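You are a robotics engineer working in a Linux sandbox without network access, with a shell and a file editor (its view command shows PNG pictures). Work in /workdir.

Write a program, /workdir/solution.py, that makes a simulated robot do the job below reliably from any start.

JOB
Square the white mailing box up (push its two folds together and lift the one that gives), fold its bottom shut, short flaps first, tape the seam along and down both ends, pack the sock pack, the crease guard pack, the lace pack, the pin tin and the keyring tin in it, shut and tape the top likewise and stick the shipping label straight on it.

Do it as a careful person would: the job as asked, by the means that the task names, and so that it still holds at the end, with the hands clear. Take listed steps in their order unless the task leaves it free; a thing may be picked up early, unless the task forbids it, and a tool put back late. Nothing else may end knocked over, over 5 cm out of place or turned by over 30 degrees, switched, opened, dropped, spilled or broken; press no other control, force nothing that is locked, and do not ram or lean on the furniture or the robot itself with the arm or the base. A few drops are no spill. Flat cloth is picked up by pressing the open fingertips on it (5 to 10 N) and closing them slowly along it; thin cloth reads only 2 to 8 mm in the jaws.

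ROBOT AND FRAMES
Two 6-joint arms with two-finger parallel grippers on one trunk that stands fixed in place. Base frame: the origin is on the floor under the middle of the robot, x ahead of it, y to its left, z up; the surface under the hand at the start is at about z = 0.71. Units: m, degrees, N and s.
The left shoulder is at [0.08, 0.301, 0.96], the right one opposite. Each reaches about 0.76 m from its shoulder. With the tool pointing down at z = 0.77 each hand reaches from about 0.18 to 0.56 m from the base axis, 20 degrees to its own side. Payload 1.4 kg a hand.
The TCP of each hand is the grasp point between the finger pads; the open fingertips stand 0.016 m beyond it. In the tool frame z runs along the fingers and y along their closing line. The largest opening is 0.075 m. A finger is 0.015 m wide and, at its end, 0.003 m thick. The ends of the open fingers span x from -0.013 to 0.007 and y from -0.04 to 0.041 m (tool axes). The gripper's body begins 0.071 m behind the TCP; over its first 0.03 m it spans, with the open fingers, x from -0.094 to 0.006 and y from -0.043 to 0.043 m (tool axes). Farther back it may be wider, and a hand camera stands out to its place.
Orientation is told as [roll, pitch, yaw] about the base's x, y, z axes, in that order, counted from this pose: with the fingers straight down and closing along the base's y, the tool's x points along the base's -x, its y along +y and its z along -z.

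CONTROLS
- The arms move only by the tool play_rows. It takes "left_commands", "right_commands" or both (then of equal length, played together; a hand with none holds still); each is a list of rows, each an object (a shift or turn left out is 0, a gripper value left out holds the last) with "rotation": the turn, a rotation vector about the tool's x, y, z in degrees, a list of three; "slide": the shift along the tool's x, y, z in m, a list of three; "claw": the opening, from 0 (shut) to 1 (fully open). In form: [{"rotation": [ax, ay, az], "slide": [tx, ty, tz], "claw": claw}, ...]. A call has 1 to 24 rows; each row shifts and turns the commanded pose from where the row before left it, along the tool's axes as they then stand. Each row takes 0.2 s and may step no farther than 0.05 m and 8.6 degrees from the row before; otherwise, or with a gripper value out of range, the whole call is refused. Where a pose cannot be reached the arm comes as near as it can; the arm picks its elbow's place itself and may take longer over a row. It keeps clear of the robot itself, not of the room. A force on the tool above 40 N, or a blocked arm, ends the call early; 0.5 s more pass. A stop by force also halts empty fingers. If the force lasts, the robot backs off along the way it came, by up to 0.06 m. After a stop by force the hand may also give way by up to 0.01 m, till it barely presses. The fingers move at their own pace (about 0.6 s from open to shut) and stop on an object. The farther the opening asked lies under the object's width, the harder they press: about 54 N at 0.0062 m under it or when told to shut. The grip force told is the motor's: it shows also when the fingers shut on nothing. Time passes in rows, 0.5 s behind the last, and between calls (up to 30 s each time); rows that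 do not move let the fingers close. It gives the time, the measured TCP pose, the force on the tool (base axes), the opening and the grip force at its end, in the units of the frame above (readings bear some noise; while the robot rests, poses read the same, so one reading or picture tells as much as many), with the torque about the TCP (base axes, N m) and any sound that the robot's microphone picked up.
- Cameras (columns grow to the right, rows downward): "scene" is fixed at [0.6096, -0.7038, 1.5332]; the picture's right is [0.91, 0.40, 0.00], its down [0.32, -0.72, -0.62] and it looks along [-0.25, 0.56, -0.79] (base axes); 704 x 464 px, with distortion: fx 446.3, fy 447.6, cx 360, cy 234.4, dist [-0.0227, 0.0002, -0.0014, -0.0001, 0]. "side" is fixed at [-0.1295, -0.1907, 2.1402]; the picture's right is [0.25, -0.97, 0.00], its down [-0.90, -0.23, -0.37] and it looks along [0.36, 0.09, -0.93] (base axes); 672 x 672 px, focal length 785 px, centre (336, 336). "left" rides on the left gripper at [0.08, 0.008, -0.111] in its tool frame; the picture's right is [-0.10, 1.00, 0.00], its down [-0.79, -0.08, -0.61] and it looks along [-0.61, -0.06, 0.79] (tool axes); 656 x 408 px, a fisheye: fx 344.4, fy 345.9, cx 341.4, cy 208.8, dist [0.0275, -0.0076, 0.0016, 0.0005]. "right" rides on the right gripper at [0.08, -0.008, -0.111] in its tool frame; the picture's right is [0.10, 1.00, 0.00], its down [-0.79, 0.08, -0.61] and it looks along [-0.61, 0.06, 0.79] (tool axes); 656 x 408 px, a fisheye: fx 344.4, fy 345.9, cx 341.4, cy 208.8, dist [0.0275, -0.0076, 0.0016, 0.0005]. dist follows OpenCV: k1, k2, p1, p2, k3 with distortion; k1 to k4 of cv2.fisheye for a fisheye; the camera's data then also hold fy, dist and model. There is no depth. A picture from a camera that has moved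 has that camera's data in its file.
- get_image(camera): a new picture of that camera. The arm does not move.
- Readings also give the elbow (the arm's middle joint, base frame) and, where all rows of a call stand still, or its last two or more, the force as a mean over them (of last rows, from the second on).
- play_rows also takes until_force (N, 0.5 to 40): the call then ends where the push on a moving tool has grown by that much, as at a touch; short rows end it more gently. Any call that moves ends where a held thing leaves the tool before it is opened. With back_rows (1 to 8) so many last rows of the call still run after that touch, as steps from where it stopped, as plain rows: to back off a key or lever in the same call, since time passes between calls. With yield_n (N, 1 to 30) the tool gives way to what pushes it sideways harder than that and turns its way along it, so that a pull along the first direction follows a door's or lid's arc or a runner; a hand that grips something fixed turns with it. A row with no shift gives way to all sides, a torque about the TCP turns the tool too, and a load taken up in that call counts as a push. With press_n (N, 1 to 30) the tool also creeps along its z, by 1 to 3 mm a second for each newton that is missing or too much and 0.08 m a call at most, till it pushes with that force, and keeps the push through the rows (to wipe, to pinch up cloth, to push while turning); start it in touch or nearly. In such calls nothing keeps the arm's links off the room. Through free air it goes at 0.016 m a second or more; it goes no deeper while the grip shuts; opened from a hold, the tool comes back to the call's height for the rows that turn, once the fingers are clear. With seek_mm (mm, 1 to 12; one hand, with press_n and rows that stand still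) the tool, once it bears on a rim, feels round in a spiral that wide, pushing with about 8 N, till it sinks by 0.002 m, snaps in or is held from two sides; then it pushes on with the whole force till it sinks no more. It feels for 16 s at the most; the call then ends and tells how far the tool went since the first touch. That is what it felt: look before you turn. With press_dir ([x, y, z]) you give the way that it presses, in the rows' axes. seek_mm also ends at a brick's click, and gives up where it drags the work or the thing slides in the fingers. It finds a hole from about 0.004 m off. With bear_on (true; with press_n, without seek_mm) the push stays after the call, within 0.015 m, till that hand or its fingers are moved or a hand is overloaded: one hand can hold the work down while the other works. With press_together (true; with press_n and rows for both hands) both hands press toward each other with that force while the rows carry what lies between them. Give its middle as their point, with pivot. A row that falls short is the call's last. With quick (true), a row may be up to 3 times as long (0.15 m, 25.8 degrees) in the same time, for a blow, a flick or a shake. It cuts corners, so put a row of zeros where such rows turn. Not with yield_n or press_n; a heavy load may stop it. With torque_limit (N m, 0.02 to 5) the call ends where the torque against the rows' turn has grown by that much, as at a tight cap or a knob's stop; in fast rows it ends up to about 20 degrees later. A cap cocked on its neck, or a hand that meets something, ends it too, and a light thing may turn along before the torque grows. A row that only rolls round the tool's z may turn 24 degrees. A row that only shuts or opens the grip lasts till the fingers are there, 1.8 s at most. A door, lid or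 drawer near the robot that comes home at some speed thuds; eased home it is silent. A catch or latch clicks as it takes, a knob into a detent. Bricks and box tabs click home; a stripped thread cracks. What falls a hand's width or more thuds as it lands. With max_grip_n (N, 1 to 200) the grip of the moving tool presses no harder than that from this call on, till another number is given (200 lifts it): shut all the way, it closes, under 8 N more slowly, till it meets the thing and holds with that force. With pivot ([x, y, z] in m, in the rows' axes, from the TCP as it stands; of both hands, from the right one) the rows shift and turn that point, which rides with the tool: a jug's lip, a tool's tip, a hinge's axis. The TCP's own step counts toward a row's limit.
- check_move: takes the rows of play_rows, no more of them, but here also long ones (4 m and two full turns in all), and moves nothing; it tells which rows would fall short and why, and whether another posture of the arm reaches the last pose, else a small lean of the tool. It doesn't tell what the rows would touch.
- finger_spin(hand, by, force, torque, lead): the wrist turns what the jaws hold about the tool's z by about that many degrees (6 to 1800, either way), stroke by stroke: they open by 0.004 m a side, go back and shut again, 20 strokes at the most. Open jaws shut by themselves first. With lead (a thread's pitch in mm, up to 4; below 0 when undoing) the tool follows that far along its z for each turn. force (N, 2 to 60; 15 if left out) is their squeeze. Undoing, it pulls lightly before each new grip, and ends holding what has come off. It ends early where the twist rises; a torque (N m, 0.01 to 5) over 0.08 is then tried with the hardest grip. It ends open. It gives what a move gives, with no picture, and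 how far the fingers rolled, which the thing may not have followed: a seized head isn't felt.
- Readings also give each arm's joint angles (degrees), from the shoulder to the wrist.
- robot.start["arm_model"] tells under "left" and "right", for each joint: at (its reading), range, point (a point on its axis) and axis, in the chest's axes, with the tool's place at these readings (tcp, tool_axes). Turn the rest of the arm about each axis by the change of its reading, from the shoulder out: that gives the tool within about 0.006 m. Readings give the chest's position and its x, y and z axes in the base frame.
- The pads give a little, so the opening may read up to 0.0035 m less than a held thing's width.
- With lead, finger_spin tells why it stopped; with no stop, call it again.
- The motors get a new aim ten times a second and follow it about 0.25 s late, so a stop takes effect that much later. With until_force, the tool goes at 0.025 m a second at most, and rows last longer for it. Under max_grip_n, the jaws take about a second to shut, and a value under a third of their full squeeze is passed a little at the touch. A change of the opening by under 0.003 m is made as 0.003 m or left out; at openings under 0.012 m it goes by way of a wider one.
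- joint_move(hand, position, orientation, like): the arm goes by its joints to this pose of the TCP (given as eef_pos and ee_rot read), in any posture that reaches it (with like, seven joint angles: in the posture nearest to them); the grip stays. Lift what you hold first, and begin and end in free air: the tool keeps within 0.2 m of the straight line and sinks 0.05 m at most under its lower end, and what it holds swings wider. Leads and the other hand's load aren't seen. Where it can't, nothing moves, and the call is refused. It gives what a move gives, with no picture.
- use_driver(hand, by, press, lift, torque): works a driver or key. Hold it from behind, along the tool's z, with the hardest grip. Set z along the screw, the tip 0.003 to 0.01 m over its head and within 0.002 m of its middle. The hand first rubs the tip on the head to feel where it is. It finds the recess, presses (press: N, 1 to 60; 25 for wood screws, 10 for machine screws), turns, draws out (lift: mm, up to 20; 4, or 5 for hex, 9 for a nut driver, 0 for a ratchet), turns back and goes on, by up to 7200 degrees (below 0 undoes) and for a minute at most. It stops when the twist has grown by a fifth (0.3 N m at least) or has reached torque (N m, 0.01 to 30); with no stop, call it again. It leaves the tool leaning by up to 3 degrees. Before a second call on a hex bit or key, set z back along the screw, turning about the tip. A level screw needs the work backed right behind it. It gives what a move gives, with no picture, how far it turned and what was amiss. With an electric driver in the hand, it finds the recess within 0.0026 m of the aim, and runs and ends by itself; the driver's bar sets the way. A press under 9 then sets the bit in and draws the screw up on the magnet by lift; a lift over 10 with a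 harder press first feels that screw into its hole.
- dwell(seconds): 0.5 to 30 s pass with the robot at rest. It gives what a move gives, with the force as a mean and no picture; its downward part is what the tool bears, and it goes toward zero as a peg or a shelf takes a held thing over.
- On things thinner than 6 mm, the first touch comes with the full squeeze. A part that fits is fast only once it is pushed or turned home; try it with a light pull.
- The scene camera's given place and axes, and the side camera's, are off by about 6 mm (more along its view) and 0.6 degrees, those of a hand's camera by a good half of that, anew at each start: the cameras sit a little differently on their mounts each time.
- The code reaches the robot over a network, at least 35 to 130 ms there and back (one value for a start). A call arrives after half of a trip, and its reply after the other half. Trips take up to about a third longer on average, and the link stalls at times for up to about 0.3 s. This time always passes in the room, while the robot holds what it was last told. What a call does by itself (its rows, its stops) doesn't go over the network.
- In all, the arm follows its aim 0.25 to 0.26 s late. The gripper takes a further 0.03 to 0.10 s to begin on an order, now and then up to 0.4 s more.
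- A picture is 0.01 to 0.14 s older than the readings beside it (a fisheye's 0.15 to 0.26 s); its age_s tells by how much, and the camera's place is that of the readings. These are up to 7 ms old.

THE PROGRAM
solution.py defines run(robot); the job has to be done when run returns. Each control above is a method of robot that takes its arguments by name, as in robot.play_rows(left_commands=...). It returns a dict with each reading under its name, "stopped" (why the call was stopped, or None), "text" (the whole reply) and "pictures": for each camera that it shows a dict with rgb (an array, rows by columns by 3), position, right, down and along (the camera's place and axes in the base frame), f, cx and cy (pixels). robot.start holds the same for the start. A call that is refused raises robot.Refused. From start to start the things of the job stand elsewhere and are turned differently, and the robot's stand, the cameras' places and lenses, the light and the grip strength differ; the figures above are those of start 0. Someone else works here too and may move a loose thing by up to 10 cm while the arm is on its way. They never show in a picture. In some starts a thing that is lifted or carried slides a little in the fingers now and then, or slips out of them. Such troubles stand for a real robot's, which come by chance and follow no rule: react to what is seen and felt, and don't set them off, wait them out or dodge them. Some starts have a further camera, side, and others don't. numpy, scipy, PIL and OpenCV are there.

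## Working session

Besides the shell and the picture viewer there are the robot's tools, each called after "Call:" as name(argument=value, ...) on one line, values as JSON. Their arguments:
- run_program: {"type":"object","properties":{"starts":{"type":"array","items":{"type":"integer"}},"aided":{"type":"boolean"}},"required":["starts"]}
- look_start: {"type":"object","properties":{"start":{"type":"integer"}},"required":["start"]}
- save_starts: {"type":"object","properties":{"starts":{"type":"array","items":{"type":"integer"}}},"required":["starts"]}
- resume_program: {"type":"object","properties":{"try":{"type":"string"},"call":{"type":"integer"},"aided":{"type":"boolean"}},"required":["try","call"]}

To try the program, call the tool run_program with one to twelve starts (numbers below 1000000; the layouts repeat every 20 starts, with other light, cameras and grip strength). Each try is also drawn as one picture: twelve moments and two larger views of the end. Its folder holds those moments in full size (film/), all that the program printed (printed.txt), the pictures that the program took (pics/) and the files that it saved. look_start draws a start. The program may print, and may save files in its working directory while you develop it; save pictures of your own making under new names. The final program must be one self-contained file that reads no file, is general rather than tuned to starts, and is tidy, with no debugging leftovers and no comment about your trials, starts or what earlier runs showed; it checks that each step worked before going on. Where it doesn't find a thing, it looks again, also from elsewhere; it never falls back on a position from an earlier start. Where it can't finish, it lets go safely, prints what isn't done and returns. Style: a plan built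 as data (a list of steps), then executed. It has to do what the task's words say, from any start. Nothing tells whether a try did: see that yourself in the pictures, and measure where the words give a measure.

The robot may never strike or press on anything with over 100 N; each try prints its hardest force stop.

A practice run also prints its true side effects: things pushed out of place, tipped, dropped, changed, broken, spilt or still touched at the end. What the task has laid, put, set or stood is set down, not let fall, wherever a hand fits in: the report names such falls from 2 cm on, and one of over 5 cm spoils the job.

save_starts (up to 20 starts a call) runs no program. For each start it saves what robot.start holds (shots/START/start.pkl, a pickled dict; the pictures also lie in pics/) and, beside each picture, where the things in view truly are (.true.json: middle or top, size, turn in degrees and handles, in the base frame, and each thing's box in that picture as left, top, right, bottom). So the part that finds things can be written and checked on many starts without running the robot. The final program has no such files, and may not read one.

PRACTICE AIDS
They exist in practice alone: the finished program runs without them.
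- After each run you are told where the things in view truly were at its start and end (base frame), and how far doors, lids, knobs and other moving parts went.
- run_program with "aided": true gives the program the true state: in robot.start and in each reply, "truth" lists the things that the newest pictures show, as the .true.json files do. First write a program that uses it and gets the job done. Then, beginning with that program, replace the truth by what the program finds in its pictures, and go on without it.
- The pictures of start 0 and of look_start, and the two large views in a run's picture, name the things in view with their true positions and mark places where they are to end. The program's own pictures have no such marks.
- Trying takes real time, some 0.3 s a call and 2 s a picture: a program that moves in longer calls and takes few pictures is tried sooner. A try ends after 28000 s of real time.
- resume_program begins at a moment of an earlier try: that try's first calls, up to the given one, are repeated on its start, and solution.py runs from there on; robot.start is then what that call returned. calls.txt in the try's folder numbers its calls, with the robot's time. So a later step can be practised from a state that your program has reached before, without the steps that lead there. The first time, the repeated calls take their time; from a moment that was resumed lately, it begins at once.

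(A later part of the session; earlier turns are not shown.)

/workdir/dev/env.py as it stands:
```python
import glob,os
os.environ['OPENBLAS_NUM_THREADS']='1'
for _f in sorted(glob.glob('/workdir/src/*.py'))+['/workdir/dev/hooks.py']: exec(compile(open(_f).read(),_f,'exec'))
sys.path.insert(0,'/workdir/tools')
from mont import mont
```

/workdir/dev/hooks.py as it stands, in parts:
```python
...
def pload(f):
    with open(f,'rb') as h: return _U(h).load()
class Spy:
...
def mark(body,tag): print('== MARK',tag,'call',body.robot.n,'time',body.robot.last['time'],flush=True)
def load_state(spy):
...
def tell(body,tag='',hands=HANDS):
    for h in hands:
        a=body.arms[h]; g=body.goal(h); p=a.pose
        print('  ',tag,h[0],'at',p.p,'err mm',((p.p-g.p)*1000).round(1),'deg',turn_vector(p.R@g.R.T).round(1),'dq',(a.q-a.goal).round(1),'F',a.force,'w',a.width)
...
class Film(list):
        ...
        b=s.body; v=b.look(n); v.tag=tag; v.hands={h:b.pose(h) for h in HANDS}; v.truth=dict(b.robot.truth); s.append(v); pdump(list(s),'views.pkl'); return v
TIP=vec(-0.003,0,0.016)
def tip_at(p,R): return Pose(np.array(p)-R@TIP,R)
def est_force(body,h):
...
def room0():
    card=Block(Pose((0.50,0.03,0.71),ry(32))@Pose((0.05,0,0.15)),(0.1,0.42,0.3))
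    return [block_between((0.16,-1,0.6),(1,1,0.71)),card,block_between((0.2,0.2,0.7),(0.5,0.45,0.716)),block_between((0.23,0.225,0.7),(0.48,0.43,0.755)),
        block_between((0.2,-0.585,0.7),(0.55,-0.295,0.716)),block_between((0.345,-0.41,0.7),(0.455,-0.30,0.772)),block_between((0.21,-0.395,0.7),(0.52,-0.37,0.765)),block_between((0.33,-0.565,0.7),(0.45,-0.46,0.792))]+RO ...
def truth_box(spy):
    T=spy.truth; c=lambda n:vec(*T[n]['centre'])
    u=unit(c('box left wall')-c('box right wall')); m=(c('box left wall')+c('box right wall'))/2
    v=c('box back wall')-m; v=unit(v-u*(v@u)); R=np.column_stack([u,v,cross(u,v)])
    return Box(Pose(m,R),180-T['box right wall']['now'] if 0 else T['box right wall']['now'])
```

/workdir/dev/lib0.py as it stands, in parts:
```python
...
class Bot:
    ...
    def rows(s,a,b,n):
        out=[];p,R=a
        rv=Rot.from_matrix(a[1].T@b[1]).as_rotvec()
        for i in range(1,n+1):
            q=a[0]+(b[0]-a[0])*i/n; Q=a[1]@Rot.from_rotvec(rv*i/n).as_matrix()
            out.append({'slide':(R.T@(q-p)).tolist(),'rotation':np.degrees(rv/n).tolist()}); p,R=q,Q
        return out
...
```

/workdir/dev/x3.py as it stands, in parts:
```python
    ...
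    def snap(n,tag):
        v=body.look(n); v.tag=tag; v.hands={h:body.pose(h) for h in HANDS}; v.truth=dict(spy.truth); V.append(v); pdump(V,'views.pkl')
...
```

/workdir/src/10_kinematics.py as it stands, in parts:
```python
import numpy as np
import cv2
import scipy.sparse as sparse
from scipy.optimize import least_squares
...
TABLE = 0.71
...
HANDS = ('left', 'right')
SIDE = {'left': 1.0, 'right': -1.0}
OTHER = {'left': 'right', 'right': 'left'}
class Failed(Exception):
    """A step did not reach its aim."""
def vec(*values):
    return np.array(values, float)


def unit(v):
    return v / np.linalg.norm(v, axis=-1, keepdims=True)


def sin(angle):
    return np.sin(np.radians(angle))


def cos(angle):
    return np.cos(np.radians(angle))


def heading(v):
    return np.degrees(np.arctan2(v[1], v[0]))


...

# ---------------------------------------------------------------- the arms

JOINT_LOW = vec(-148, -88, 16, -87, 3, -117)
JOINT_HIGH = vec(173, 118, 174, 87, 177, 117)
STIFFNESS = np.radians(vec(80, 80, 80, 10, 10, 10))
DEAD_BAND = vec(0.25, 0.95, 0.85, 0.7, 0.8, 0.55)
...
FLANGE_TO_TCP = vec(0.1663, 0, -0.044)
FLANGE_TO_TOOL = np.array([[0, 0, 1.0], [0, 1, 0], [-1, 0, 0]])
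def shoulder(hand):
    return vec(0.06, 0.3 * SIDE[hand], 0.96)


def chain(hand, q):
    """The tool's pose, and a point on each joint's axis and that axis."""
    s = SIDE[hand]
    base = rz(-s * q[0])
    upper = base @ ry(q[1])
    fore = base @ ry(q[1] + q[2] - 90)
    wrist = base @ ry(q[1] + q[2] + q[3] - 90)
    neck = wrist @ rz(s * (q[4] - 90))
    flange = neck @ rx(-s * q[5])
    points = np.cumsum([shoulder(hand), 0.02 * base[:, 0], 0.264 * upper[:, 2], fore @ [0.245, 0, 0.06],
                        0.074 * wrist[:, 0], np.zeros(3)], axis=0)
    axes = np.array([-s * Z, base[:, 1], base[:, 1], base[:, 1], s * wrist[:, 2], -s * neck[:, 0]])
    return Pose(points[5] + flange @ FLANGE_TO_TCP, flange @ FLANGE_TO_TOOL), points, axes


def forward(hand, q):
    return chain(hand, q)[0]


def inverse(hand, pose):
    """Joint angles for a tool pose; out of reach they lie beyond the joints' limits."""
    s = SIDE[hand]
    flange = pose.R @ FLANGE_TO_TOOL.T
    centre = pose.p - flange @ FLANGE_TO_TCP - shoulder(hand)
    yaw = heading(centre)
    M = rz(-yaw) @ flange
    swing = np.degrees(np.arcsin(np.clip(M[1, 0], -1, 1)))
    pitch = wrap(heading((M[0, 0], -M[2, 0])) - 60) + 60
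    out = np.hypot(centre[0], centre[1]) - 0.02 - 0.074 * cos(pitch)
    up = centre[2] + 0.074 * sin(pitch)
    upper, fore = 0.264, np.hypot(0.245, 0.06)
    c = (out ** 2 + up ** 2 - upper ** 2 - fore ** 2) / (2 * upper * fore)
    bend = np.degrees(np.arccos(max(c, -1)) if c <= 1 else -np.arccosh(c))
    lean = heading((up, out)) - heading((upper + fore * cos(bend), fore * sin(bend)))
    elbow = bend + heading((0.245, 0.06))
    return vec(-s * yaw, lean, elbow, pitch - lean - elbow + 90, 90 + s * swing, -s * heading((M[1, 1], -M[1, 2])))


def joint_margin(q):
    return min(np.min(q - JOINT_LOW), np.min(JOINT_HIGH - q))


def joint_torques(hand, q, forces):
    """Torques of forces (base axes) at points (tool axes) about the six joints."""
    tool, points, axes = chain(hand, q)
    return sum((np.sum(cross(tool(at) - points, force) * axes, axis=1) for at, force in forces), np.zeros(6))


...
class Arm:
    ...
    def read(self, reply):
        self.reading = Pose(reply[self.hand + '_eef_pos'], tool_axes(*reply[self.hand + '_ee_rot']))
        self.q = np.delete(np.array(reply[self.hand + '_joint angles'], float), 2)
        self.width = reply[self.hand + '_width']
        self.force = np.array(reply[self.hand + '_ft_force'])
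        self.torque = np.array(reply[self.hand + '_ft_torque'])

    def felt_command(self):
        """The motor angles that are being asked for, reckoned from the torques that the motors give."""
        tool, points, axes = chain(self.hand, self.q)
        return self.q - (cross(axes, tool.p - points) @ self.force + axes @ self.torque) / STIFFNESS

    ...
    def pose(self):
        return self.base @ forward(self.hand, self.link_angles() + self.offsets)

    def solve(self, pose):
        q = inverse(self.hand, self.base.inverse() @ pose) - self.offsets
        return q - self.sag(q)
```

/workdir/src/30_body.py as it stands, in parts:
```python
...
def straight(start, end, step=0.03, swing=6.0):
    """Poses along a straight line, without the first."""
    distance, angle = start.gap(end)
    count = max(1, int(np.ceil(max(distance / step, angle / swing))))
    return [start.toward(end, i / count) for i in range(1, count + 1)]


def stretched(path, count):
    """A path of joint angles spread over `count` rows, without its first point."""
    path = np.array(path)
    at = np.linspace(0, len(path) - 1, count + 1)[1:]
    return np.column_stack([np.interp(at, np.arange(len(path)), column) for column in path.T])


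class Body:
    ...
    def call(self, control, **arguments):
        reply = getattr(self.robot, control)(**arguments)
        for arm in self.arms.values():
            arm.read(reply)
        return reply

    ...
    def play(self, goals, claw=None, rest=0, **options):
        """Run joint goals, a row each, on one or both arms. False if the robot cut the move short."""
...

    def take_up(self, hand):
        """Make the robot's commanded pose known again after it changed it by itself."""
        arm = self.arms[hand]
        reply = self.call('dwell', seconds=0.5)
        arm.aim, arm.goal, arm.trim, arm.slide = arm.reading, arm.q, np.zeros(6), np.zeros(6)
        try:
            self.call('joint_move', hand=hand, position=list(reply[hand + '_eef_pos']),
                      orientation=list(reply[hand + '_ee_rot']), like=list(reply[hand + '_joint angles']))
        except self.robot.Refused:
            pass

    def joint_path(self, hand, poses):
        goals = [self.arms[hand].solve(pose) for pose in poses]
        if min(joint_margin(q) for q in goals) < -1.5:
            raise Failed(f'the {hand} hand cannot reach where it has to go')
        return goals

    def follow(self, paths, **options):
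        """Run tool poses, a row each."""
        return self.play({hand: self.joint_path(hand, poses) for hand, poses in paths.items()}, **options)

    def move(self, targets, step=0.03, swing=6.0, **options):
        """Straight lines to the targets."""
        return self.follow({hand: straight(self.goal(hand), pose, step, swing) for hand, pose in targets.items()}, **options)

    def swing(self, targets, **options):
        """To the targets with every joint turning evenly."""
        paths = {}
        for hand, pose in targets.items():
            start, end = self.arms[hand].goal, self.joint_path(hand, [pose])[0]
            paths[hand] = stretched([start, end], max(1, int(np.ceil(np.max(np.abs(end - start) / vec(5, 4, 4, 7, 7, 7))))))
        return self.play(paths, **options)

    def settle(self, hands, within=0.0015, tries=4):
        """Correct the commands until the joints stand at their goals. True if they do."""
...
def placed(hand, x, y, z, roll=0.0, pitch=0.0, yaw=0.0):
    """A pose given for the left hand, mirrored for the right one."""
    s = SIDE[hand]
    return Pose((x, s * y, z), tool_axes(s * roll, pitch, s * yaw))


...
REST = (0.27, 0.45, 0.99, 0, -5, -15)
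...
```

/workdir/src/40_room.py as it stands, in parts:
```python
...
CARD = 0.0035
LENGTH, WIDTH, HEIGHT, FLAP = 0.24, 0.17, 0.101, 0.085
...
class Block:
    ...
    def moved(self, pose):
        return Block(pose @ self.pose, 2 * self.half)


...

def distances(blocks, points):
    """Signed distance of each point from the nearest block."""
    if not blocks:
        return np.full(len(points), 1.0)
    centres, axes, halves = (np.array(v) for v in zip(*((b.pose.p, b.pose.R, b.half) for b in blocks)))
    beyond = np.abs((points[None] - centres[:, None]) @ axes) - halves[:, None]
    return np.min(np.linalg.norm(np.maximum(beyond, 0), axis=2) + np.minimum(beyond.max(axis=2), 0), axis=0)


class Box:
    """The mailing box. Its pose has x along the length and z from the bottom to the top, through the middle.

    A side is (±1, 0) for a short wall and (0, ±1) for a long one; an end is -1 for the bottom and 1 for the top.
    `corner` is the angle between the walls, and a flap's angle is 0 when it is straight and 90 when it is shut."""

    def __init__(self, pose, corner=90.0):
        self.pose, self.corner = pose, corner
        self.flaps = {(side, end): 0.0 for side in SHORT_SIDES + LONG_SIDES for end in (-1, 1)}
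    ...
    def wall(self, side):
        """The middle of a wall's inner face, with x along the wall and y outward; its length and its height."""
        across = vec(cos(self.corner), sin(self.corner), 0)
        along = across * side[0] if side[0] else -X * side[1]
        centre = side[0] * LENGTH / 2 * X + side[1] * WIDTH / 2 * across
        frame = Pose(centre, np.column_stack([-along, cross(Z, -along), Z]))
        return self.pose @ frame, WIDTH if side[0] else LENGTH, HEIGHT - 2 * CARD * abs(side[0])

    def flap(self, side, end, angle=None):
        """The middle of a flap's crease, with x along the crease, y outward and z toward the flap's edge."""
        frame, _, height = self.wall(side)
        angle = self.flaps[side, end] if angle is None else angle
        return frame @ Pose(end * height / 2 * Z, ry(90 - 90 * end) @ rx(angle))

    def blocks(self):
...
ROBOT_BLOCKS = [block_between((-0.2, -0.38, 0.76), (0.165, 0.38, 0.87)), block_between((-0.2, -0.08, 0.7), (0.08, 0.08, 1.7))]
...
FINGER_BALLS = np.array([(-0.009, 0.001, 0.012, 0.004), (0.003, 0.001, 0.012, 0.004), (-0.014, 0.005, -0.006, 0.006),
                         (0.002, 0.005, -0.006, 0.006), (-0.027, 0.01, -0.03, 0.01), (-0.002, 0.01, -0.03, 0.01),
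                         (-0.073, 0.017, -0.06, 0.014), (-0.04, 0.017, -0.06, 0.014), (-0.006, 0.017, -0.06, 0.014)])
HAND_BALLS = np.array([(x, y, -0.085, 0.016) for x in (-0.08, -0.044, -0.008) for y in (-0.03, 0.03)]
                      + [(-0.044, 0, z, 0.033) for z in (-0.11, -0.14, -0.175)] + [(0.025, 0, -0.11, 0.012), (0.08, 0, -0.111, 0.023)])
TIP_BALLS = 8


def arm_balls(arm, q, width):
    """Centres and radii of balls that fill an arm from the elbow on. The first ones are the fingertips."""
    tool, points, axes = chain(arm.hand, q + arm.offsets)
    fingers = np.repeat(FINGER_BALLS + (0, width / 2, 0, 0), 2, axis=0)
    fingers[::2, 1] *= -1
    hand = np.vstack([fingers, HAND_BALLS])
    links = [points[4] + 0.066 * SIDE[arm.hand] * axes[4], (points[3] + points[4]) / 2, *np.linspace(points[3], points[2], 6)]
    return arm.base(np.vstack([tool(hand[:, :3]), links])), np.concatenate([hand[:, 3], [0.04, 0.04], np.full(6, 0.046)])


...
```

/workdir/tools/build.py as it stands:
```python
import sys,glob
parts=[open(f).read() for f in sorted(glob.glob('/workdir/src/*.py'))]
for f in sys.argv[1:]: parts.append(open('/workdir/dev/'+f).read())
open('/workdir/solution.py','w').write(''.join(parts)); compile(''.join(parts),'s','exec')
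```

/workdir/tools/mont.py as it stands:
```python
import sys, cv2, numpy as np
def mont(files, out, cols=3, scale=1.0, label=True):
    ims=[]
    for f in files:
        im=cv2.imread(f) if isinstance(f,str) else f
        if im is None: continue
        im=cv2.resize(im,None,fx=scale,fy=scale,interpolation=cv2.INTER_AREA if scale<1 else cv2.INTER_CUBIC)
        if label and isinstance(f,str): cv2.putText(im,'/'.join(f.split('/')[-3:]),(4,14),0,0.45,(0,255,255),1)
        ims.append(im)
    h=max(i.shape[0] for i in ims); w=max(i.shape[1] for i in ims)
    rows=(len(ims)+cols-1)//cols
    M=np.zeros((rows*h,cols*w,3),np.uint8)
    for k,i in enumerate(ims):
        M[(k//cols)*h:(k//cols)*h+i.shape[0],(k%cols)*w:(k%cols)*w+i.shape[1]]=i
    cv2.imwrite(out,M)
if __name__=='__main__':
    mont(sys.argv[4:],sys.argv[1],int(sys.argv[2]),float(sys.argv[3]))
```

```bash
cd /workdir; cp -r src src_v1; python3 - <<'E'
s=open('src/10_kinematics.py').read()
a=s.index('def heading(v):'); b=s.index('# ---------------------------------------------------------------- the arms')
s=s[:a]+'''def angle_of(x, y):
    return np.degrees(np.arctan2(y, x))


def heading(v):
    return angle_of(v[..., 0], v[..., 1])


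def wrap(angle, period=360.0):
    return (angle + period / 2) % period - period / 2


def triple(*parts):
    """Vectors from their components, any of which may be an array."""
    return np.stack(np.broadcast_arrays(*parts), axis=-1).astype(float)


def times(amount, direction):
    return np.asarray(amount, float)[..., None] * direction


def dot(a, b):
    return np.sum(a * b, axis=-1)


def cross(a, b):
    return a[..., [1, 2, 0]] * b[..., [2, 0, 1]] - a[..., [2, 0, 1]] * b[..., [1, 2, 0]]


def rotated(R, v):
    return (R @ np.asarray(v, float)[..., None])[..., 0]


def about_axis(k, angle):
    i, j = (k + 1) % 3, (k + 2) % 3
    R = np.zeros(np.shape(angle) + (3, 3))
    R[..., k, k] = 1
    R[..., i, i] = R[..., j, j] = cos(angle)
    R[..., j, i] = sin(angle)
    R[..., i, j] = -R[..., j, i]
    return R


rx, ry, rz = (partial(about_axis, k) for k in range(3))


def turn(rotation_vector):
    return cv2.Rodrigues(np.radians(np.asarray(rotation_vector, float)))[0]


def turn_vector(R):
    return Rotation.from_matrix(R).as_rotvec(degrees=True)


class Pose:
    """A place p and axes R, or arrays of them; `a @ b` chains poses and `a(points)` carries points."""

    def __init__(self, p=(0, 0, 0), R=np.eye(3)):
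        self.p, self.R = np.array(p, float), R

    def __matmul__(self, other):
        return Pose(self(other.p), self.R @ other.R)

    def __call__(self, points):
        return rotated(self.R, points) + self.p

    def __getitem__(self, index):
        shape = np.broadcast_shapes(self.p.shape[:-1], self.R.shape[:-2])
        return Pose(np.broadcast_to(self.p, shape + (3,))[index], np.broadcast_to(self.R, shape + (3, 3))[index])

    def axis(self, k):
        return self.R[..., k]

    def inverse(self):
        back = np.swapaxes(self.R, -1, -2)
        return Pose(-rotated(back, self.p), back)

    def shifted(self, by):
        return Pose(self.p + by, self.R)

    def turned(self, R, about):
        return Pose(about + rotated(R, self.p - about), R @ self.R)

    def toward(self, other, share):
        return Pose(self.p + share * (other.p - self.p), self.R @ turn(share * turn_vector(self.R.T @ other.R)))

    def gap(self, other):
        angle = np.degrees(np.arccos(np.clip((np.sum(self.R * other.R) - 1) / 2, -1, 1)))
        return np.linalg.norm(self.p - other.p), angle


def tool_axes(roll=0.0, pitch=0.0, yaw=0.0):
    return rz(yaw) @ ry(pitch) @ rx(roll) @ np.diag([-1.0, 1.0, -1.0])


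def axes_from(z, x):
    """Axes with the given z, and with x on the side of the given x."""
    z = unit(np.asarray(z, float))
    y = unit(cross(z, np.asarray(x, float)))
    return triple(cross(y, z), y, z)


'''+s[b:]
a=s.index('def chain(hand, q):'); b=s.index('def joint_torques')
s=s[:a]+'''def chain(hand, q):
    """The tool's pose, and a point on each joint's axis and that axis."""
    s = SIDE[hand]
    q = np.moveaxis(q, -1, 0)
    base = rz(-s * q[0])
    upper = base @ ry(q[1])
    fore = base @ ry(q[1] + q[2] - 90)
    wrist = base @ ry(q[1] + q[2] + q[3] - 90)
    neck = wrist @ rz(s * (q[4] - 90))
    flange = neck @ rx(-s * q[5])
    links = shoulder(hand), 0.02 * base[..., 0], 0.264 * upper[..., 2], fore @ vec(0.245, 0, 0.06), 0.074 * wrist[..., 0], 0 * Z
    points = np.cumsum(np.swapaxes(triple(*links), -1, -2), axis=-2)
    axes = triple(-s * Z, base[..., 1], base[..., 1], base[..., 1], s * wrist[..., 2], -s * neck[..., 0])
    return Pose(points[..., 5, :] + flange @ FLANGE_TO_TCP, flange @ FLANGE_TO_TOOL), points, np.swapaxes(axes, -1, -2)


def forward(hand, q):
    return chain(hand, q)[0]


def inverse(hand, pose):
    """Joint angles for a tool pose; out of reach they lie beyond the joints' limits."""
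    s = SIDE[hand]
    flange = pose.R @ FLANGE_TO_TOOL.T
    centre = pose.p - flange @ FLANGE_TO_TCP - shoulder(hand)
    yaw = heading(centre)
    M = rz(-yaw) @ flange
    swing = np.degrees(np.arcsin(np.clip(M[..., 1, 0], -1, 1)))
    pitch = wrap(angle_of(M[..., 0, 0], -M[..., 2, 0]) - 60) + 60
    out = np.hypot(centre[..., 0], centre[..., 1]) - 0.02 - 0.074 * cos(pitch)
    up = centre[..., 2] + 0.074 * sin(pitch)
    upper, fore = 0.264, np.hypot(0.245, 0.06)
    c = (out ** 2 + up ** 2 - upper ** 2 - fore ** 2) / (2 * upper * fore)
    bend = np.degrees(np.arccos(np.clip(c, -1, 1)) - np.arccosh(np.maximum(c, 1)))
    lean = angle_of(up, out) - angle_of(upper + fore * cos(bend), fore * sin(bend))
    elbow = bend + angle_of(0.245, 0.06)
    return triple(-s * yaw, lean, elbow, pitch - lean - elbow + 90, 90 + s * swing, -s * angle_of(M[..., 1, 1], -M[..., 1, 2]))


def joint_margin(q):
    return np.minimum(q - JOINT_LOW, JOINT_HIGH - q).min(axis=-1)


'''+s[b:]
s=s.replace("import numpy as np\nimport cv2\n","from functools import partial\n\nimport cv2\nimport numpy as np\n")
open('src/10_kinematics.py','w').write(s)
s=open('src/40_room.py').read()
a=s.index('def distances'); b=s.index('class Box:')
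s=s[:a]+'''def distances(blocks, points):
    """Signed distance of each point from the nearest block."""
    nearest = np.ones(points.shape[:-1])
    for block in blocks:
        beyond = np.abs((points - block.pose.p) @ block.pose.R) - block.half
        x, y, z = np.moveaxis(beyond, -1, 0)
        outside = np.sqrt(np.maximum(x, 0) ** 2 + np.maximum(y, 0) ** 2 + np.maximum(z, 0) ** 2)
        nearest = np.minimum(nearest, outside + np.minimum(np.maximum(np.maximum(x, y), z), 0))
    return nearest


'''+s[b:]
a=s.index('def arm_balls')
s=s[:a]+'''class Balls:
    """Balls that fill a thing: their centres, for one or many of its poses, and their radii."""

    def __init__(self, centres, radii):
        self.centres, self.radii = centres, radii

    def without_tips(self):
        return Balls(self.centres[..., TIP_BALLS:, :], self.radii[TIP_BALLS:])

    def seen_from(self, pose):
        back = pose.inverse()
        return Balls(self.centres @ np.swapaxes(back.R, -1, -2) + back.p[..., None, :], self.radii)

    def clear_of(self, blocks):
        return np.min(distances(blocks, self.centres) - self.radii, axis=-1)

    def apart_from(self, other):
        a, b = self.centres, other.centres
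        squares = dot(a, a)[..., None] + dot(b, b)[..., None, :] - 2 * a @ np.swapaxes(b, -1, -2)
        return np.min(np.sqrt(np.maximum(squares, 0)) - self.radii[:, None] - other.radii, axis=(-1, -2))


def arm_balls(arm, q, width):
    """An arm from the fingertips to the elbow."""
    tool, points, axes = chain(arm.hand, q + arm.offsets)
    fingers = np.repeat(FINGER_BALLS + (0, width / 2, 0, 0), 2, axis=0)
    fingers[::2, 1] *= -1
    hand = np.vstack([fingers, HAND_BALLS])
    elbow, wrist, neck = (points[..., k:k + 1, :] for k in (2, 3, 4))
    centres = np.concatenate([hand[:, :3] @ np.swapaxes(tool.R, -1, -2) + tool.p[..., None, :],
                              neck + 0.066 * SIDE[arm.hand] * axes[..., 4:5, :], (neck + wrist) / 2,
                              wrist + np.linspace(0, 1, 6)[:, None] * (elbow - wrist)], axis=-2)
    return Balls(centres @ arm.base.R.T + arm.base.p, np.concatenate([hand[:, 3], [0.04, 0.04], np.full(6, 0.046)]))


def touching(point, inward, R, width=0.0):
    """The tool pose whose fingertips, centred on a point of a surface, just touch that surface."""
    reach = 0.01 * np.abs(dot(R[..., 0], inward)) + (width / 2 + 0.003) * np.abs(dot(R[..., 1], inward))
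    return Pose(point - rotated(R, TIP) - times(reach, inward), R)


def search(score, low, high, count=500, rounds=7):
    """The parameters between low and high with the best score, and that score. score takes rows of parameters."""
    random = np.random.default_rng(0)
    low, high = np.array(low, float), np.array(high, float)
    tried = random.uniform(low, high, (3 * count, len(low)))
    scores = score(tried)
    for k in range(rounds):
        best = np.argsort(-scores)[:max(3, 24 >> k)]
        fresh = tried[random.choice(best, count)] + random.normal(size=(count, len(low))) * (high - low) * 0.12 * 0.68 ** k
        fresh = np.clip(fresh, low, high)
        tried, scores = np.vstack([tried[best], fresh]), np.concatenate([scores[best], score(fresh)])
    return tried[np.argmax(scores)], scores.max()
'''
s=s.replace("TIP_BALLS = 8\n","TIP_BALLS = 8\nTIP = vec(-0.003, 0, 0.016)\n")
open('src/40_room.py','w').write(s)
s=open('src/10_kinematics.py').read()
s=s.replace('''    def solve(self, pose):
        q = inverse(self.hand, self.base.inverse() @ pose) - self.offsets
''','''    def roughly(self, poses):
        return inverse(self.hand, self.base.inverse() @ poses) - self.offsets

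    def solve(self, pose):
        q = self.roughly(pose)
''')
open('src/10_kinematics.py','w').write(s)
E
cat > dev/b2.py <<'E'
exec(open('/workdir/dev/env.py').read())
body=pload(glob.glob('/workdir/state/*_t64.pkl')[0])[0]
q=vec(10,30,100,20,70,40); print(inverse('left',forward('left',q)), inverse('right',forward('right',np.array([q,q+5]))))
room=room0(); local=Box(Pose()).blocks()
for cx,cy in ((0.335,0),(0.485,0),(0.32,0)):
  rm=[b.moved(Pose((cx-0.335 if cx>0.33 else -0.05,0,0))) for b in room[:-2]]+ROBOT_BLOCKS
  for name,R0,z0,z1,sgn in (('lying->bottom up',np.column_stack([Y,Z,X]),0.7985,0.8455,1),('bottom up->lying',np.column_stack([Y,X,-Z]),0.8455,0.7985,1),('lying->top up',np.column_stack([Y,-Z,-X]),0.7985,0.764,1),
       ('back: bottom up->lying',np.column_stack([Y,X,-Z]),0.8455,0.7985,-1),('back: lying->top up',np.column_stack([Y,Z,X]),0.7985,0.764,-1)):
    t=vec(0,0,22,45,68,90,90); z=vec(z0,0.87,0.885,0.885,0.885,0.87,z1)
    def parts(p):
        a0,am,a1,phi,u,v=p.T[:,:,None]; h='left'
        B=Pose(triple(cx,cy,z),ry(sgn*t)@R0)
        al=a0+(a1-a0)*t/90+am*t*(90-t)/2025
        R=B.R@rx(phi)@ry(-90+al)
        P=touching(B(triple(0.1235,u,v)),-Y,R,0.05); q=body.arms[h].roughly(P); b=arm_balls(body.arms[h],q,0.05)
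        return joint_margin(q).min(1)/15,b.clear_of(rm).min(1)/0.02,b.without_tips().seen_from(B).clear_of(local).min(1)/0.01,q
    t0=time.time(); p,s=search(lambda p:np.min(parts(p)[:3],axis=0),(-50,-20,-50,-180,-0.05,-0.022),(50,20,50,180,0.05,0.022),300)
    r=parts(p[None]); print(cx,name,'%.2f'%s,p,np.array(r[:3])[:,0],'q0',r[3][0,0].round(),'q1',r[3][0,-1].round(),'%.1fs'%(time.time()-t0))
E
python3 dev/b2.py
```

```text
[ 10.  30. 100.  20.  70.  40.] [[ 10.  30. 100.  20.  70.  40.]
 [ 15.  35. 105.  25.  75.  45.]]
0.335 lying->bottom up 1.09 [ -31.333   13.692  -38.036 -146.459    0.046    0.013] [1.09  1.475 3.178] q0 [ -2.  37. 157. -69.  30.  90.] q1 [-0. 50. 97. 67. 37. 92.] 0.4s
0.335 bottom up->lying 1.05 [-22.589  -8.497 -46.635 118.848  -0.007  -0.02 ] [1.052 1.117 2.794] q0 [ -3.  37. 157. -71.  20.  88.] q1 [  2.  45. 106.  56.  45.  95.] 0.4s
0.335 lying->top up 0.51 [-13.868  -3.252 -50.     26.02   -0.041   0.022] [0.51  0.523 1.781] q0 [ -3.  50. 152. -79.  11.  85.] q1 [  3.  49. 101.  54.  48.  96.] 0.4s
0.335 back: bottom up->lying 1.18 [ -36.531    9.953  -28.683 -147.384    0.044    0.016] [1.183 1.256 3.232] q0 [-0. 50. 99. 64. 36. 92.] q1 [ -2.  40. 155. -69.  26.  90.] 0.4s
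0.335 back: lying->top up 0.21 [ 18.618 -15.167  34.668 137.502   0.009   0.016] [0.212 0.207 1.438] q0 [  2.  56.  94.  73.  17. -83.] q1 [ 14.  38. 171. -83.  45. -73.] 0.4s
0.485 lying->bottom up 0.93 [ -19.452    4.989  -32.499 -167.6      0.04    -0.009] [0.926 0.981 3.363] q0 [ -2.  58. 118. -72.  17.  91.] q1 [-1. 65. 60. 70. 32. 91.] 0.4s
0.485 bottom up->lying 1.19 [-23.037  -7.641 -48.243 103.47    0.005  -0.001] [1.188 1.224 2.735] q0 [ -2.  56. 118. -69.  21.  91.] q1 [ 2. 59. 75. 58. 47. 95.] 0.4s
0.485 lying->top up 0.68 [-15.778   9.443 -45.181   8.176  -0.049   0.022] [0.676 0.76  2.881] q0 [ -2.  58. 118. -77.  13.  91.] q1 [ 1. 69. 59. 60. 44. 94.] 0.4s
0.485 back: bottom up->lying 0.91 [ -26.649    6.436  -22.606 -166.778    0.041   -0.012] [0.911 1.101 3.515] q0 [-2. 67. 59. 70. 26. 89.] q1 [ -2.  56. 121. -73.  20.  91.] 0.4s
0.485 back: lying->top up 0.27 [ 41.117 -12.258  31.073 108.801  -0.034   0.021] [0.267 0.273 0.38 ] q0 [  7.  71.  49.  72.  39. -78.] q1 [  6.  59. 130. -83.  36. -85.] 0.4s
0.32 lying->bottom up 1.14 [ -24.144    8.712  -41.638 -146.765    0.05     0.014] [1.138 1.301 3.036] q0 [ -3.  40. 155. -68.  21.  88.] q1 [  1.  47. 100.  66.  41.  93.] 0.4s
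0.32 bottom up->lying 1.02 [-21.636  -1.925 -50.    123.163  -0.004   0.001] [1.024 1.027 2.646] q0 [ -3.  42. 157. -71.  19.  87.] q1 [  3.  43. 112.  56.  47.  96.] 0.4s
0.32 lying->top up 0.49 [-13.927 -13.044 -50.     26.741  -0.046   0.022] [0.486 0.496 1.98 ] q0 [ -4.  49. 156. -80.  11.  84.] q1 [  3.  48. 103.  54.  48.  96.] 0.4s
0.32 back: bottom up->lying 1.11 [ -37.203   11.506  -28.354 -144.139    0.05     0.018] [1.115 1.305 3.208] q0 [ -0.  50. 100.  67.  37.  92.] q1 [ -2.  36. 157. -64.  26.  89.] 0.4s
0.32 back: lying->top up 0.23 [ 28.74    2.47   41.365 140.055  -0.005   0.003] [0.228 0.257 0.339] q0 [  5.  56.  96.  73.  24. -81.] q1 [ 19.  37. 171. -79.  55. -69.] 0.4s
```

```bash
cd /workdir; cat > src/50_moves.py <<'E'


# ---------------------------------------------------------------- the workplace and free moves in it

class Bench:
    """The robot with what it knows of its workplace."""

    def __init__(self, body):
        self.body = body
        self.fixtures = []
        self.things = {}
        self.box = None
        self.held = {hand: None for hand in HANDS}

    def obstacles(self, *without):
        blocks = ROBOT_BLOCKS + self.fixtures + [b for name, thing in self.things.items() if name not in without for b in thing.blocks()]
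        return blocks if 'box' in without or self.box is None else blocks + self.box.blocks()

    def balls(self, hand, q=None, width=None):
        """The arm with what it holds, where it stands unless joint angles are given."""
        arm = self.body.arms[hand]
        return arm_balls(arm, arm.goal if q is None else q, arm.width if width is None else width, self.held[hand])

    def route(self, hand, goal, other):
        """A free path of joint angles to `goal`, straight or by way of two detours."""
        start, blocks = self.body.arms[hand].goal, self.obstacles()
        share = np.linspace(0, 1, 31)
        tents = np.array([np.interp(share, (0, 1 / 3, 2 / 3, 1), peak) for peak in ((0, 1, 0, 0), (0, 0, 1, 0))]).T

        def paths(detours):
            return start + share[:, None] * (goal - start) + tents @ detours.reshape(-1, 2, 6)

        def room(q):
            balls = self.balls(hand, q)
            return np.minimum(balls.clear_of(blocks), balls.apart_from(other) - 0.01)

        first, last = room(np.array([start, goal])) - 0.002
        wanted = np.minimum(0.025, np.minimum(first + 0.06 * share, last + 0.06 * (1 - share)))

        def score(detours):
            q = paths(detours)
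            lack = np.maximum(wanted - room(q), np.maximum(-1.5 - joint_margin(q), 0) / 100).clip(0).max(axis=1)
            return -lack - np.abs(detours).mean(axis=1) * 1e-4

        detours = np.zeros(12)
        if score(detours[None])[0] < 0:
            span = np.tile(vec(35, 40, 50, 50, 40, 40), 2)
            detours, best = search(score, -span, span, count=120)
            if best < -0.014:
                raise Failed(f'the {hand} hand finds no free way')
        path = paths(detours)[0]
        effort = np.cumsum(np.r_[0, np.max(np.abs(np.diff(path, axis=0)) / JOINT_PACE, axis=1) + 1e-6])
        at = np.linspace(0, effort[-1], int(np.ceil(effort[-1])) + 1)[1:]
        return np.column_stack([np.interp(at, effort, column) for column in path.T])

    def travel(self, targets, **options):
        """Bring the hands to poses in free air, together where they stay apart."""
        body = self.body
        goals = {hand: body.joint_path(hand, [pose])[0] for hand, pose in targets.items()}
        standing = {hand: self.balls(hand) for hand in HANDS}
        order = sorted(goals, key=lambda hand: -self.balls(hand, goals[hand]).apart_from(standing[OTHER[hand]]))
        paths = {}
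        for hand in order:
            paths[hand] = self.route(hand, goals[hand], standing[OTHER[hand]])
            standing[hand] = self.balls(hand, goals[hand])
        turns = [{hand: path} for hand, path in paths.items()]
        if len(paths) == 2:
            left, right = (self.balls(hand, stretched([body.arms[hand].goal, *paths[hand]], 30)) for hand in HANDS)
            if left.apart_from(right).min() > min(0.04, standing['left'].apart_from(standing['right']) - 0.002):
                turns = [paths]
        for moves in turns:
            if not body.play(moves, **options):
                raise Failed(f'a move through free air was stopped: {body.interrupted}')

    def retire(self, hands=HANDS):
        self.travel({hand: placed(hand, *REST) for hand in hands})
E
python3 - <<'E'
s=open('/workdir/src/40_room.py').read()
s=s.replace('''def arm_balls(arm, q, width):
    """An arm from the fingertips to the elbow."""''','''def arm_balls(arm, q, width, held=None):
    """An arm from the fingertips to the elbow, with the balls of a held thing (tool axes and radius)."""''')
s=s.replace("hand = np.vstack([fingers, HAND_BALLS])","hand = np.vstack([fingers, HAND_BALLS] + ([] if held is None else [held]))")
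open('/workdir/src/40_room.py','w').write(s)
s=open('/workdir/src/30_body.py').read()
s=s.replace("vec(5, 4, 4, 7, 7, 7)","JOINT_PACE")
s=s.replace('''    def take_up(self, hand):''','''    def press_together(self, force, rows):
        """Push the hands toward each other, with more force than their rows could ask for."""
        still = [{} for _ in range(rows)]
        self.call('play_rows', left_commands=still, right_commands=still, press_n=force, press_together=True)
        self.call('dwell', seconds=0.5)
        for hand, arm in self.arms.items():
            arm.aim = forward(hand, arm.felt_command())

    def take_up(self, hand):''')
open('/workdir/src/30_body.py','w').write(s)
s=open('/workdir/src/10_kinematics.py').read()
s=s.replace("STIFFNESS =","JOINT_PACE = vec(5, 4, 4, 7, 7, 7)\nSTIFFNESS =")
open('/workdir/src/10_kinematics.py','w').write(s)
s=open('/workdir/dev/hooks.py').read()
a=s.index('def truth_box')
s=s[:a]+'''SIDES={'left':(1,0),'right':(-1,0),'front':(0,-1),'back':(0,1)}
def truth_box(T,guess=None,say=True):
    T={k:t for k,t in T.items()}; obs=[]; box=Box(Pose())
    for n in ('box right wall','box left wall'):
        if n in T: box.corner=180-T[n]['now']
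    if 'box back wall' in T: box.corner=T['box back wall']['now']
    if guess is not None: box.flaps=dict(guess.flaps)
    for n,sd in SIDES.items():
        k='box' if n=='front' else f'box {n} wall'
        if k in T: obs.append((box.wall(sd)[0](CARD/2*Y),T[k]['centre']))
        for e,en in ((-1,'bottom'),(1,'top')):
            k=f'box {n} {en} flap'
            if k in T: box.flaps[sd,e]=T[k]['now']; obs.append((box.flap(sd,e)((0,CARD/2,FLAP/2)),T[k]['centre']))
    a,b=(np.array(v) for v in zip(*obs)); r,rs=Rotation.align_vectors(b-b.mean(0),a-a.mean(0)); R=r.as_matrix()
    box.pose=Pose(b.mean(0)-R@a.mean(0),R)
    if say: print('   box',box.pose.p,'u',R[:,0].round(2),'w',R[:,2].round(2),'yaw %.1f corner %.1f'%(heading(R[:,0]),box.corner),'fit mm %.1f/%d'%(np.abs(box.pose(a)-b).max()*1000,len(a)),*[e+':'+','.join('%.0f'%box.flaps[sd,k] for sd in SIDES.values()) for e,k in(('B',-1),('T',1))])
    return box
def see(bench,snap,tag='',cams=('scene','side')):
    spy=bench.body.robot; spy.truth={}
    for c in cams:
        if c in spy.start['pictures'] or c in bench.body.fixed or c in HANDS: snap(c,tag)
    print(' ',tag,end=''); bench.box=truth_box(spy.truth,bench.box); return bench.box
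def get_bench(spy):
    body,extra=load_state(spy)
    if 'bench' not in extra:
        b=extra['bench']=Bench(body); b.fixtures=room0()[:-2]
    return extra['bench'],body,extra
'''
s=s.replace("TIP=vec(-0.003,0,0.016)\n","")
open('/workdir/dev/hooks.py','w').write(s)
E
cat > src/60_box.py <<'E'


# ---------------------------------------------------------------- turning the box over

CLAMP_WIDTH, CLAMP_FORCE = 0.05, 6.5


def resting_height(R):
    """How high the middle of the box is when it rests with these axes: on a wall, on its top flaps or on its bottom."""
    if abs(R[2, 2]) < 0.7:
        return TABLE + WIDTH / 2 + CARD
    return TABLE + HEIGHT / 2 + (FLAP if R[2, 2] < 0 else CARD)


def clamp_plan(bench, hand, poses, share):
    """Tool poses that keep both fingertips of a hand on its short wall while the box passes through `poses`."""
    arm = bench.body.arms[hand]
    end = np.sign(poses[0].axis(0)[1]) * SIDE[hand]
    blocks, own = bench.obstacles('box'), bench.box.at(Pose()).blocks()

    def tools(rows):
        first, bulge, last, spin, across, up = rows.T[:, :, None]
        lean = first + (last - first) * share + 4 * bulge * share * (1 - share)
        spot = poses(triple(end * (LENGTH / 2 + CARD), across, up))
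        return touching(spot, -end * poses.axis(0), poses.R @ rx(spin) @ ry(lean - 90 * end), CLAMP_WIDTH)

    def score(rows):
        q = arm.roughly(tools(rows))
        balls = bench.balls(hand, q, CLAMP_WIDTH)
        margins = joint_margin(q) / 15, balls.clear_of(blocks) / 0.02, balls.without_tips().seen_from(poses).clear_of(own) / 0.015
        jumps = np.abs(np.diff(q, axis=1)).max(axis=(1, 2))
        return np.min(margins, axis=(0, 2)) - 4 * np.abs(rows[:, 4]) - jumps / 400

    best, margin = search(score, (-50, -20, -50, -180, -0.045, -0.02), (50, 20, 50, 180, 0.045, 0.02), count=200)
    print('   clamp',hand,best,margin) #DEV
    return tools(best[None])[0], margin


def roll_box(bench, centre):
    """Clamp the box between both hands, roll it forward by a quarter turn and set it down at `centre`."""
    body, start = bench.body, bench.box.pose
    along = start.axis(0) * np.sign(start.axis(0)[1])
    axes = turn(90 * along) @ start.R
    goal = Pose((*centre[:2], resting_height(axes)), axes)
    high = TABLE + 0.178
    share = np.r_[0, 0, 0, np.linspace(0, 1, 13)[1:-1], 1, 1, 1]
    heights = np.r_[np.linspace(start.p[2], high - 0.02, 3), high - 0.02 * np.abs(1 - 2 * share[3:-3]) ** 3, np.linspace(high - 0.02, goal.p[2], 3)]
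    steps = [start.toward(goal, s) for s in share]
    poses = Pose([(*p.p[:2], z) for p, z in zip(steps, heights)], np.array([p.R for p in steps]))
    paths = {hand: clamp_plan(bench, hand, poses, share)[0] for hand in HANDS}
    inward = {hand: -SIDE[hand] * along for hand in HANDS}
    bench.travel({hand: paths[hand][0].shifted(-0.025 * inward[hand]) for hand in HANDS}, claw=CLAMP_WIDTH)
    body.settle(HANDS)
    body.move({hand: paths[hand][0] for hand in HANDS}, step=0.008)
    for hand, arm in body.arms.items():
        arm.pushing = [(TIP, CLAMP_FORCE * inward[hand] + 0.55 * Z)]
    body.move({hand: paths[hand][0] for hand in HANDS}, rest=2)
    yield 'clamped'
    for part in (range(1, 9), range(9, len(share))):
        body.follow({hand: [p for k in part for p in straight(paths[hand][k - 1], paths[hand][k], 0.5, 90)] for hand in HANDS}, rest=1)
        yield 'rolled'
    for arm in body.arms.values():
        arm.pushing = []
    body.move({hand: paths[hand][-1].shifted(-0.025 * inward[hand]) for hand in HANDS}, step=0.006)
    bench.box.pose = goal
    yield 'released'
E
cat > dev/x7.py <<'E'
def run(robot):
    spy=Spy(robot); bench,body,extra=get_bench(spy); snap=Film(body); L,R=body.arms['left'],body.arms['right']
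    L.pushing=[];R.pushing=[]
    body.move({'left':body.goal('left').shifted(vec(0,0.04,0.06)),'right':body.goal('right').shifted(vec(0,-0.03,0.05))})
    for h in HANDS: body.take_up(h)
    tell(body); see(bench,snap,'free'); mark(body,'free')
    for tag in roll_box(bench,(0.335,-0.01)):
        tell(body,tag); b=bench.box; see(bench,snap,tag)
    mark(body,'rolled'); bench.retire(); see(bench,snap,'end'); mark(body,'end')
E
python3 tools/build.py hooks.py x7.py
```

```text
(no output)
```

Call:
resume_program(try="016_start0", call=69, aided=true)

```text
start 0: the program ran to its end; ended at 141 s after 30 calls; force stops 0; side effects: none; picture: runs/017_start0/film.png
truly, at the start (base frame, m): white mailing box middle [0.335, 0.035, 0.712], turned -90.0 degrees; sock pack middle [0.445, 0.37, 0.735], turned -90.0 degrees; white mailing box inside top [0.29, 0.035, 0.798], turned -90.0 degrees; crease guard pack middle [0.35, 0.375, 0.733], turned -90.0 degrees; lace pack middle [0.26, 0.38, 0.729], turned -90.0 degrees; pin tin middle [0.405, 0.25, 0.729], turned -90.0 degrees; keyring tin middle [0.29, 0.255, 0.727], turned -90.0 degrees; shipping label middle [0.37, -0.512, 0.791], turned -90.0 degrees; prize board middle [0.35, 0.325, 0.713], turned -90.0 degrees; white mailing box back bottom flap middle [0.241, -0.135, 0.722], turned to 0.0 degrees (shut 90.0, open 0.0); white mailing box front bottom flap middle [0.241, 0.035, 0.712], turned to 0.0 degrees (shut 90.0, open 0.0); white mailing box left bottom flap middle [0.245, 0.07, 0.719], turned to 0.0 degrees (shut 90.0, open 0.0); white mailing box back wall middle [0.335, -0.135, 0.722], turned to 178.0 degrees (shut 90.0, open 0.0); white mailing box left wall middle [0.335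, 0.07, 0.719], turned to 2.0 degrees (shut 90.0, open 0.0); white mailing box right bottom flap middle [0.245, -0.17, 0.715], turned to -0.0 degrees (shut 90.0, open 0.0); white mailing box right wall middle [0.335, -0.17, 0.715], turned to 2.0 degrees (shut 90.0, open 0.0)
truly, at the end (base frame, m): white mailing box middle [0.293, 0.027, 0.712], turned -81.0 degrees; sock pack middle [0.445, 0.37, 0.735], turned -90.0 degrees; white mailing box inside top [0.249, 0.02, 0.798], turned -81.0 degrees; crease guard pack middle [0.35, 0.375, 0.733], turned -90.0 degrees; lace pack middle [0.26, 0.38, 0.729], turned -90.0 degrees; pin tin middle [0.405, 0.25, 0.729], turned -90.0 degrees; keyring tin middle [0.29, 0.255, 0.727], turned -90.0 degrees; shipping label middle [0.37, -0.512, 0.791], turned -90.0 degrees; label feeder middle [0.396, -0.512, 0.753], turned -90.0 degrees; red tape gun middle [0.363, -0.365, 0.745], turned 0.0 degrees; tan work board middle [0.365, -0.44, 0.713], turned -90.0 degrees; prize board middle [0.35, 0.325, 0.713], turned -90.0 degrees; white mailing box right bottom flap middle [0.235, -0.174, 0.763], turned to -0.0 degrees (shut 90.0, open 0.0); red t-shirt middle [0.474, 0.629, 0.75], its own corners (two of the hem, then the upper outer ends) [[0.555, 0.584, 0.716], [0.387, 0.559, 0.726], [0.41, 0.616, 0.715], [0.51, 0.629, 0.715]], the middle of its top edge [0.387, 0.689, 0.72], 19% lying open; white mailing box back bottom flap middle [0.223, -0.123, 0.817], turned to 0.2 degrees (shut 90.0, open 0.0); white mailing box right wall middle [0.324, -0.16, 0.763], turned to 36.5 degrees (shut 90.0, open 0.0)
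truly, parts that move: white mailing box back bottom flap turns from 90 (shut) to 0 (open) degrees: 0 at the start, 0 to 0.2 on the way, 0.2 at the end; white mailing box front bottom flap turns from 90 (shut) to 0 (open) degrees: 0 at the start, 0 to 0 on the way, 0 at the end; white mailing box left bottom flap turns from 90 (shut) to 0 (open) degrees: 0 at the start, 0 to 1.9 on the way, 1.2 at the end; white mailing box back wall turns from 90 (shut) to 0 (open) degrees: 178 at the start, 59.6 to 178 on the way, 143.5 at the end; white mailing box left wall turns from 90 (shut) to 0 (open) degrees: 2 at the start, 2 to 120.4 on the way, 36.5 at the end; white mailing box right bottom flap turns from 90 (shut) to 0 (open) degrees: -0 at the start, -0 to -0 on the way, -0 at the end; white mailing box right wall turns from 90 (shut) to 0 (open) degrees: 2 at the start, 2 to 120.4 on the way, 36.5 at the end; white mailing box right top flap turns from 90 (shut) to 0 (open) degrees: -0 at the start, -0 to 0.4 on the way, 0.4 at the end
== RESUMED 69
    l at [0.313 0.129 0.782] err mm [-0.6 -0.4 -0.4] deg [ 0.   0.1 -0.1] dq [0.1 0.1 0.  0.  0.  0. ] F [0.  0.1 0.5] w 0.0
    r at [ 0.321 -0.224  0.948] err mm [0. 0. 0.] deg [ 0. -0. -0.] dq [0. 0. 0. 0. 0. 0.] F [ 0.   0.1 -0.4] w 0.0
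  free   box [ 0.33  -0.097  0.781] u [-0.  1.  0.] w [1. 0. 0.] yaw 90.2 corner 128.0 fit mm 1.3/9 B:-0,-0,0,0 T:0,0,0,-0
== MARK free call 76 time 109.1
   clamp left [46.389 -3.649 21.419 45.035  0.003  0.009] 0.9038385362741157
   clamp right [-45.315   4.18  -45.438  21.403   0.045   0.017] 0.051733225593840415
   clamped l at [0.343 0.071 0.795] err mm [12.3 24.4  4. ] deg [ 2.5 -3.1  5.2] dq [-1.4 -0.4  1.6 -1.4  5.  -1.6] F [-5.5 22.1 10. ] w 0.049
   clamped r at [ 0.347 -0.255  0.835] err mm [ 13.1 -17.5   3.7] deg [-0.6 -0.8 -4.9] dq [-2.1 -0.  -0.3 -3.6  2.1  3.3] F [  1.7 -15.    3.6] w 0.0507
  clamped   box [ 0.328 -0.077  0.787] u [0.08 1.   0.  ] w [ 1.   -0.08  0.  ] yaw 85.3 corner 120.5 fit mm 0.8/8 B:2,-0,0,0 T:0,-0,0,-0
   rolled l at [0.335 0.072 0.903] err mm [ -4.5 -18.1  13.8] deg [-4.3 -1.3 -3.4] dq [ 1.5 -0.4 -0.2 -2.6 -4.1  0.6] F [-3.9 -1.2 -0.2] w 0.0496
   rolled r at [ 0.361 -0.181  0.929] err mm [-10.2  12.8   9.2] deg [4.3 0.4 2.5] dq [ 1.4  0.   0.6  1.  -4.3 -0.6] F [-3.7  0.9  0.5] w 0.0503
  rolled   box [ 0.314 -0.056  0.781] u [-0.16  0.99 -0.  ] w [0.99 0.16 0.  ] yaw 99.3 corner 128.0 fit mm 1.1/9 B:1,-0,0,0 T:0,0,0,0
   rolled l at [0.34  0.119 0.851] err mm [  0.3 -14.1  12.1] deg [-3.5  0.9  0.9] dq [ 1.3  0.1 -0.5  1.8 -4.3 -0.9] F [-0.9 -0.6  1.7] w 0.0496
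   rolled r at [ 0.383 -0.136  0.855] err mm [-2.7 13.2 13.1] deg [ 4.4  0.8 -0.3] dq [ 1.3 -0.3  0.4  0.8 -4.5 -0.3] F [-0.1 -1.7  1.1] w 0.0503
  rolled   box [ 0.304 -0.039  0.765] u [-0.16  0.99  0.  ] w [ 0.99  0.16 -0.  ] yaw 99.4 corner 142.6 fit mm 0.8/10 B:1,-0,0,0 T:0,0,1,1
   released l at [0.341 0.154 0.843] err mm [ 1.6 -4.   4.4] deg [-0.8  0.3  0.4] dq [ 0.2 -0.1 -0.4  0.7 -1.1  0.1] F [-4.6 -2.3  1.3] w 0.0496
   released r at [ 0.385 -0.171  0.845] err mm [-1.   3.3  3.3] deg [0.9 0.4 0.1] dq [ 0.2  0.1 -0.2  0.8 -0.9 -0.3] F [-4.   0.9  1.4] w 0.0503
  released   box [ 0.304 -0.04   0.765] u [-0.16  0.99  0.  ] w [ 0.99  0.16 -0.  ] yaw 99.3 corner 143.5 fit mm 0.7/9 B:1,-0,0,0 T:0,0,1,1
== MARK rolled call 96 time 135.7
  end   box [ 0.304 -0.04   0.764] u [-0.16  0.99 -0.  ] w [ 0.99  0.16 -0.  ] yaw 99.3 corner 143.5 fit mm 0.5/4 B:1,-0,0,0 T:0,0,1,1
== MARK end call 99 time 140.4
```

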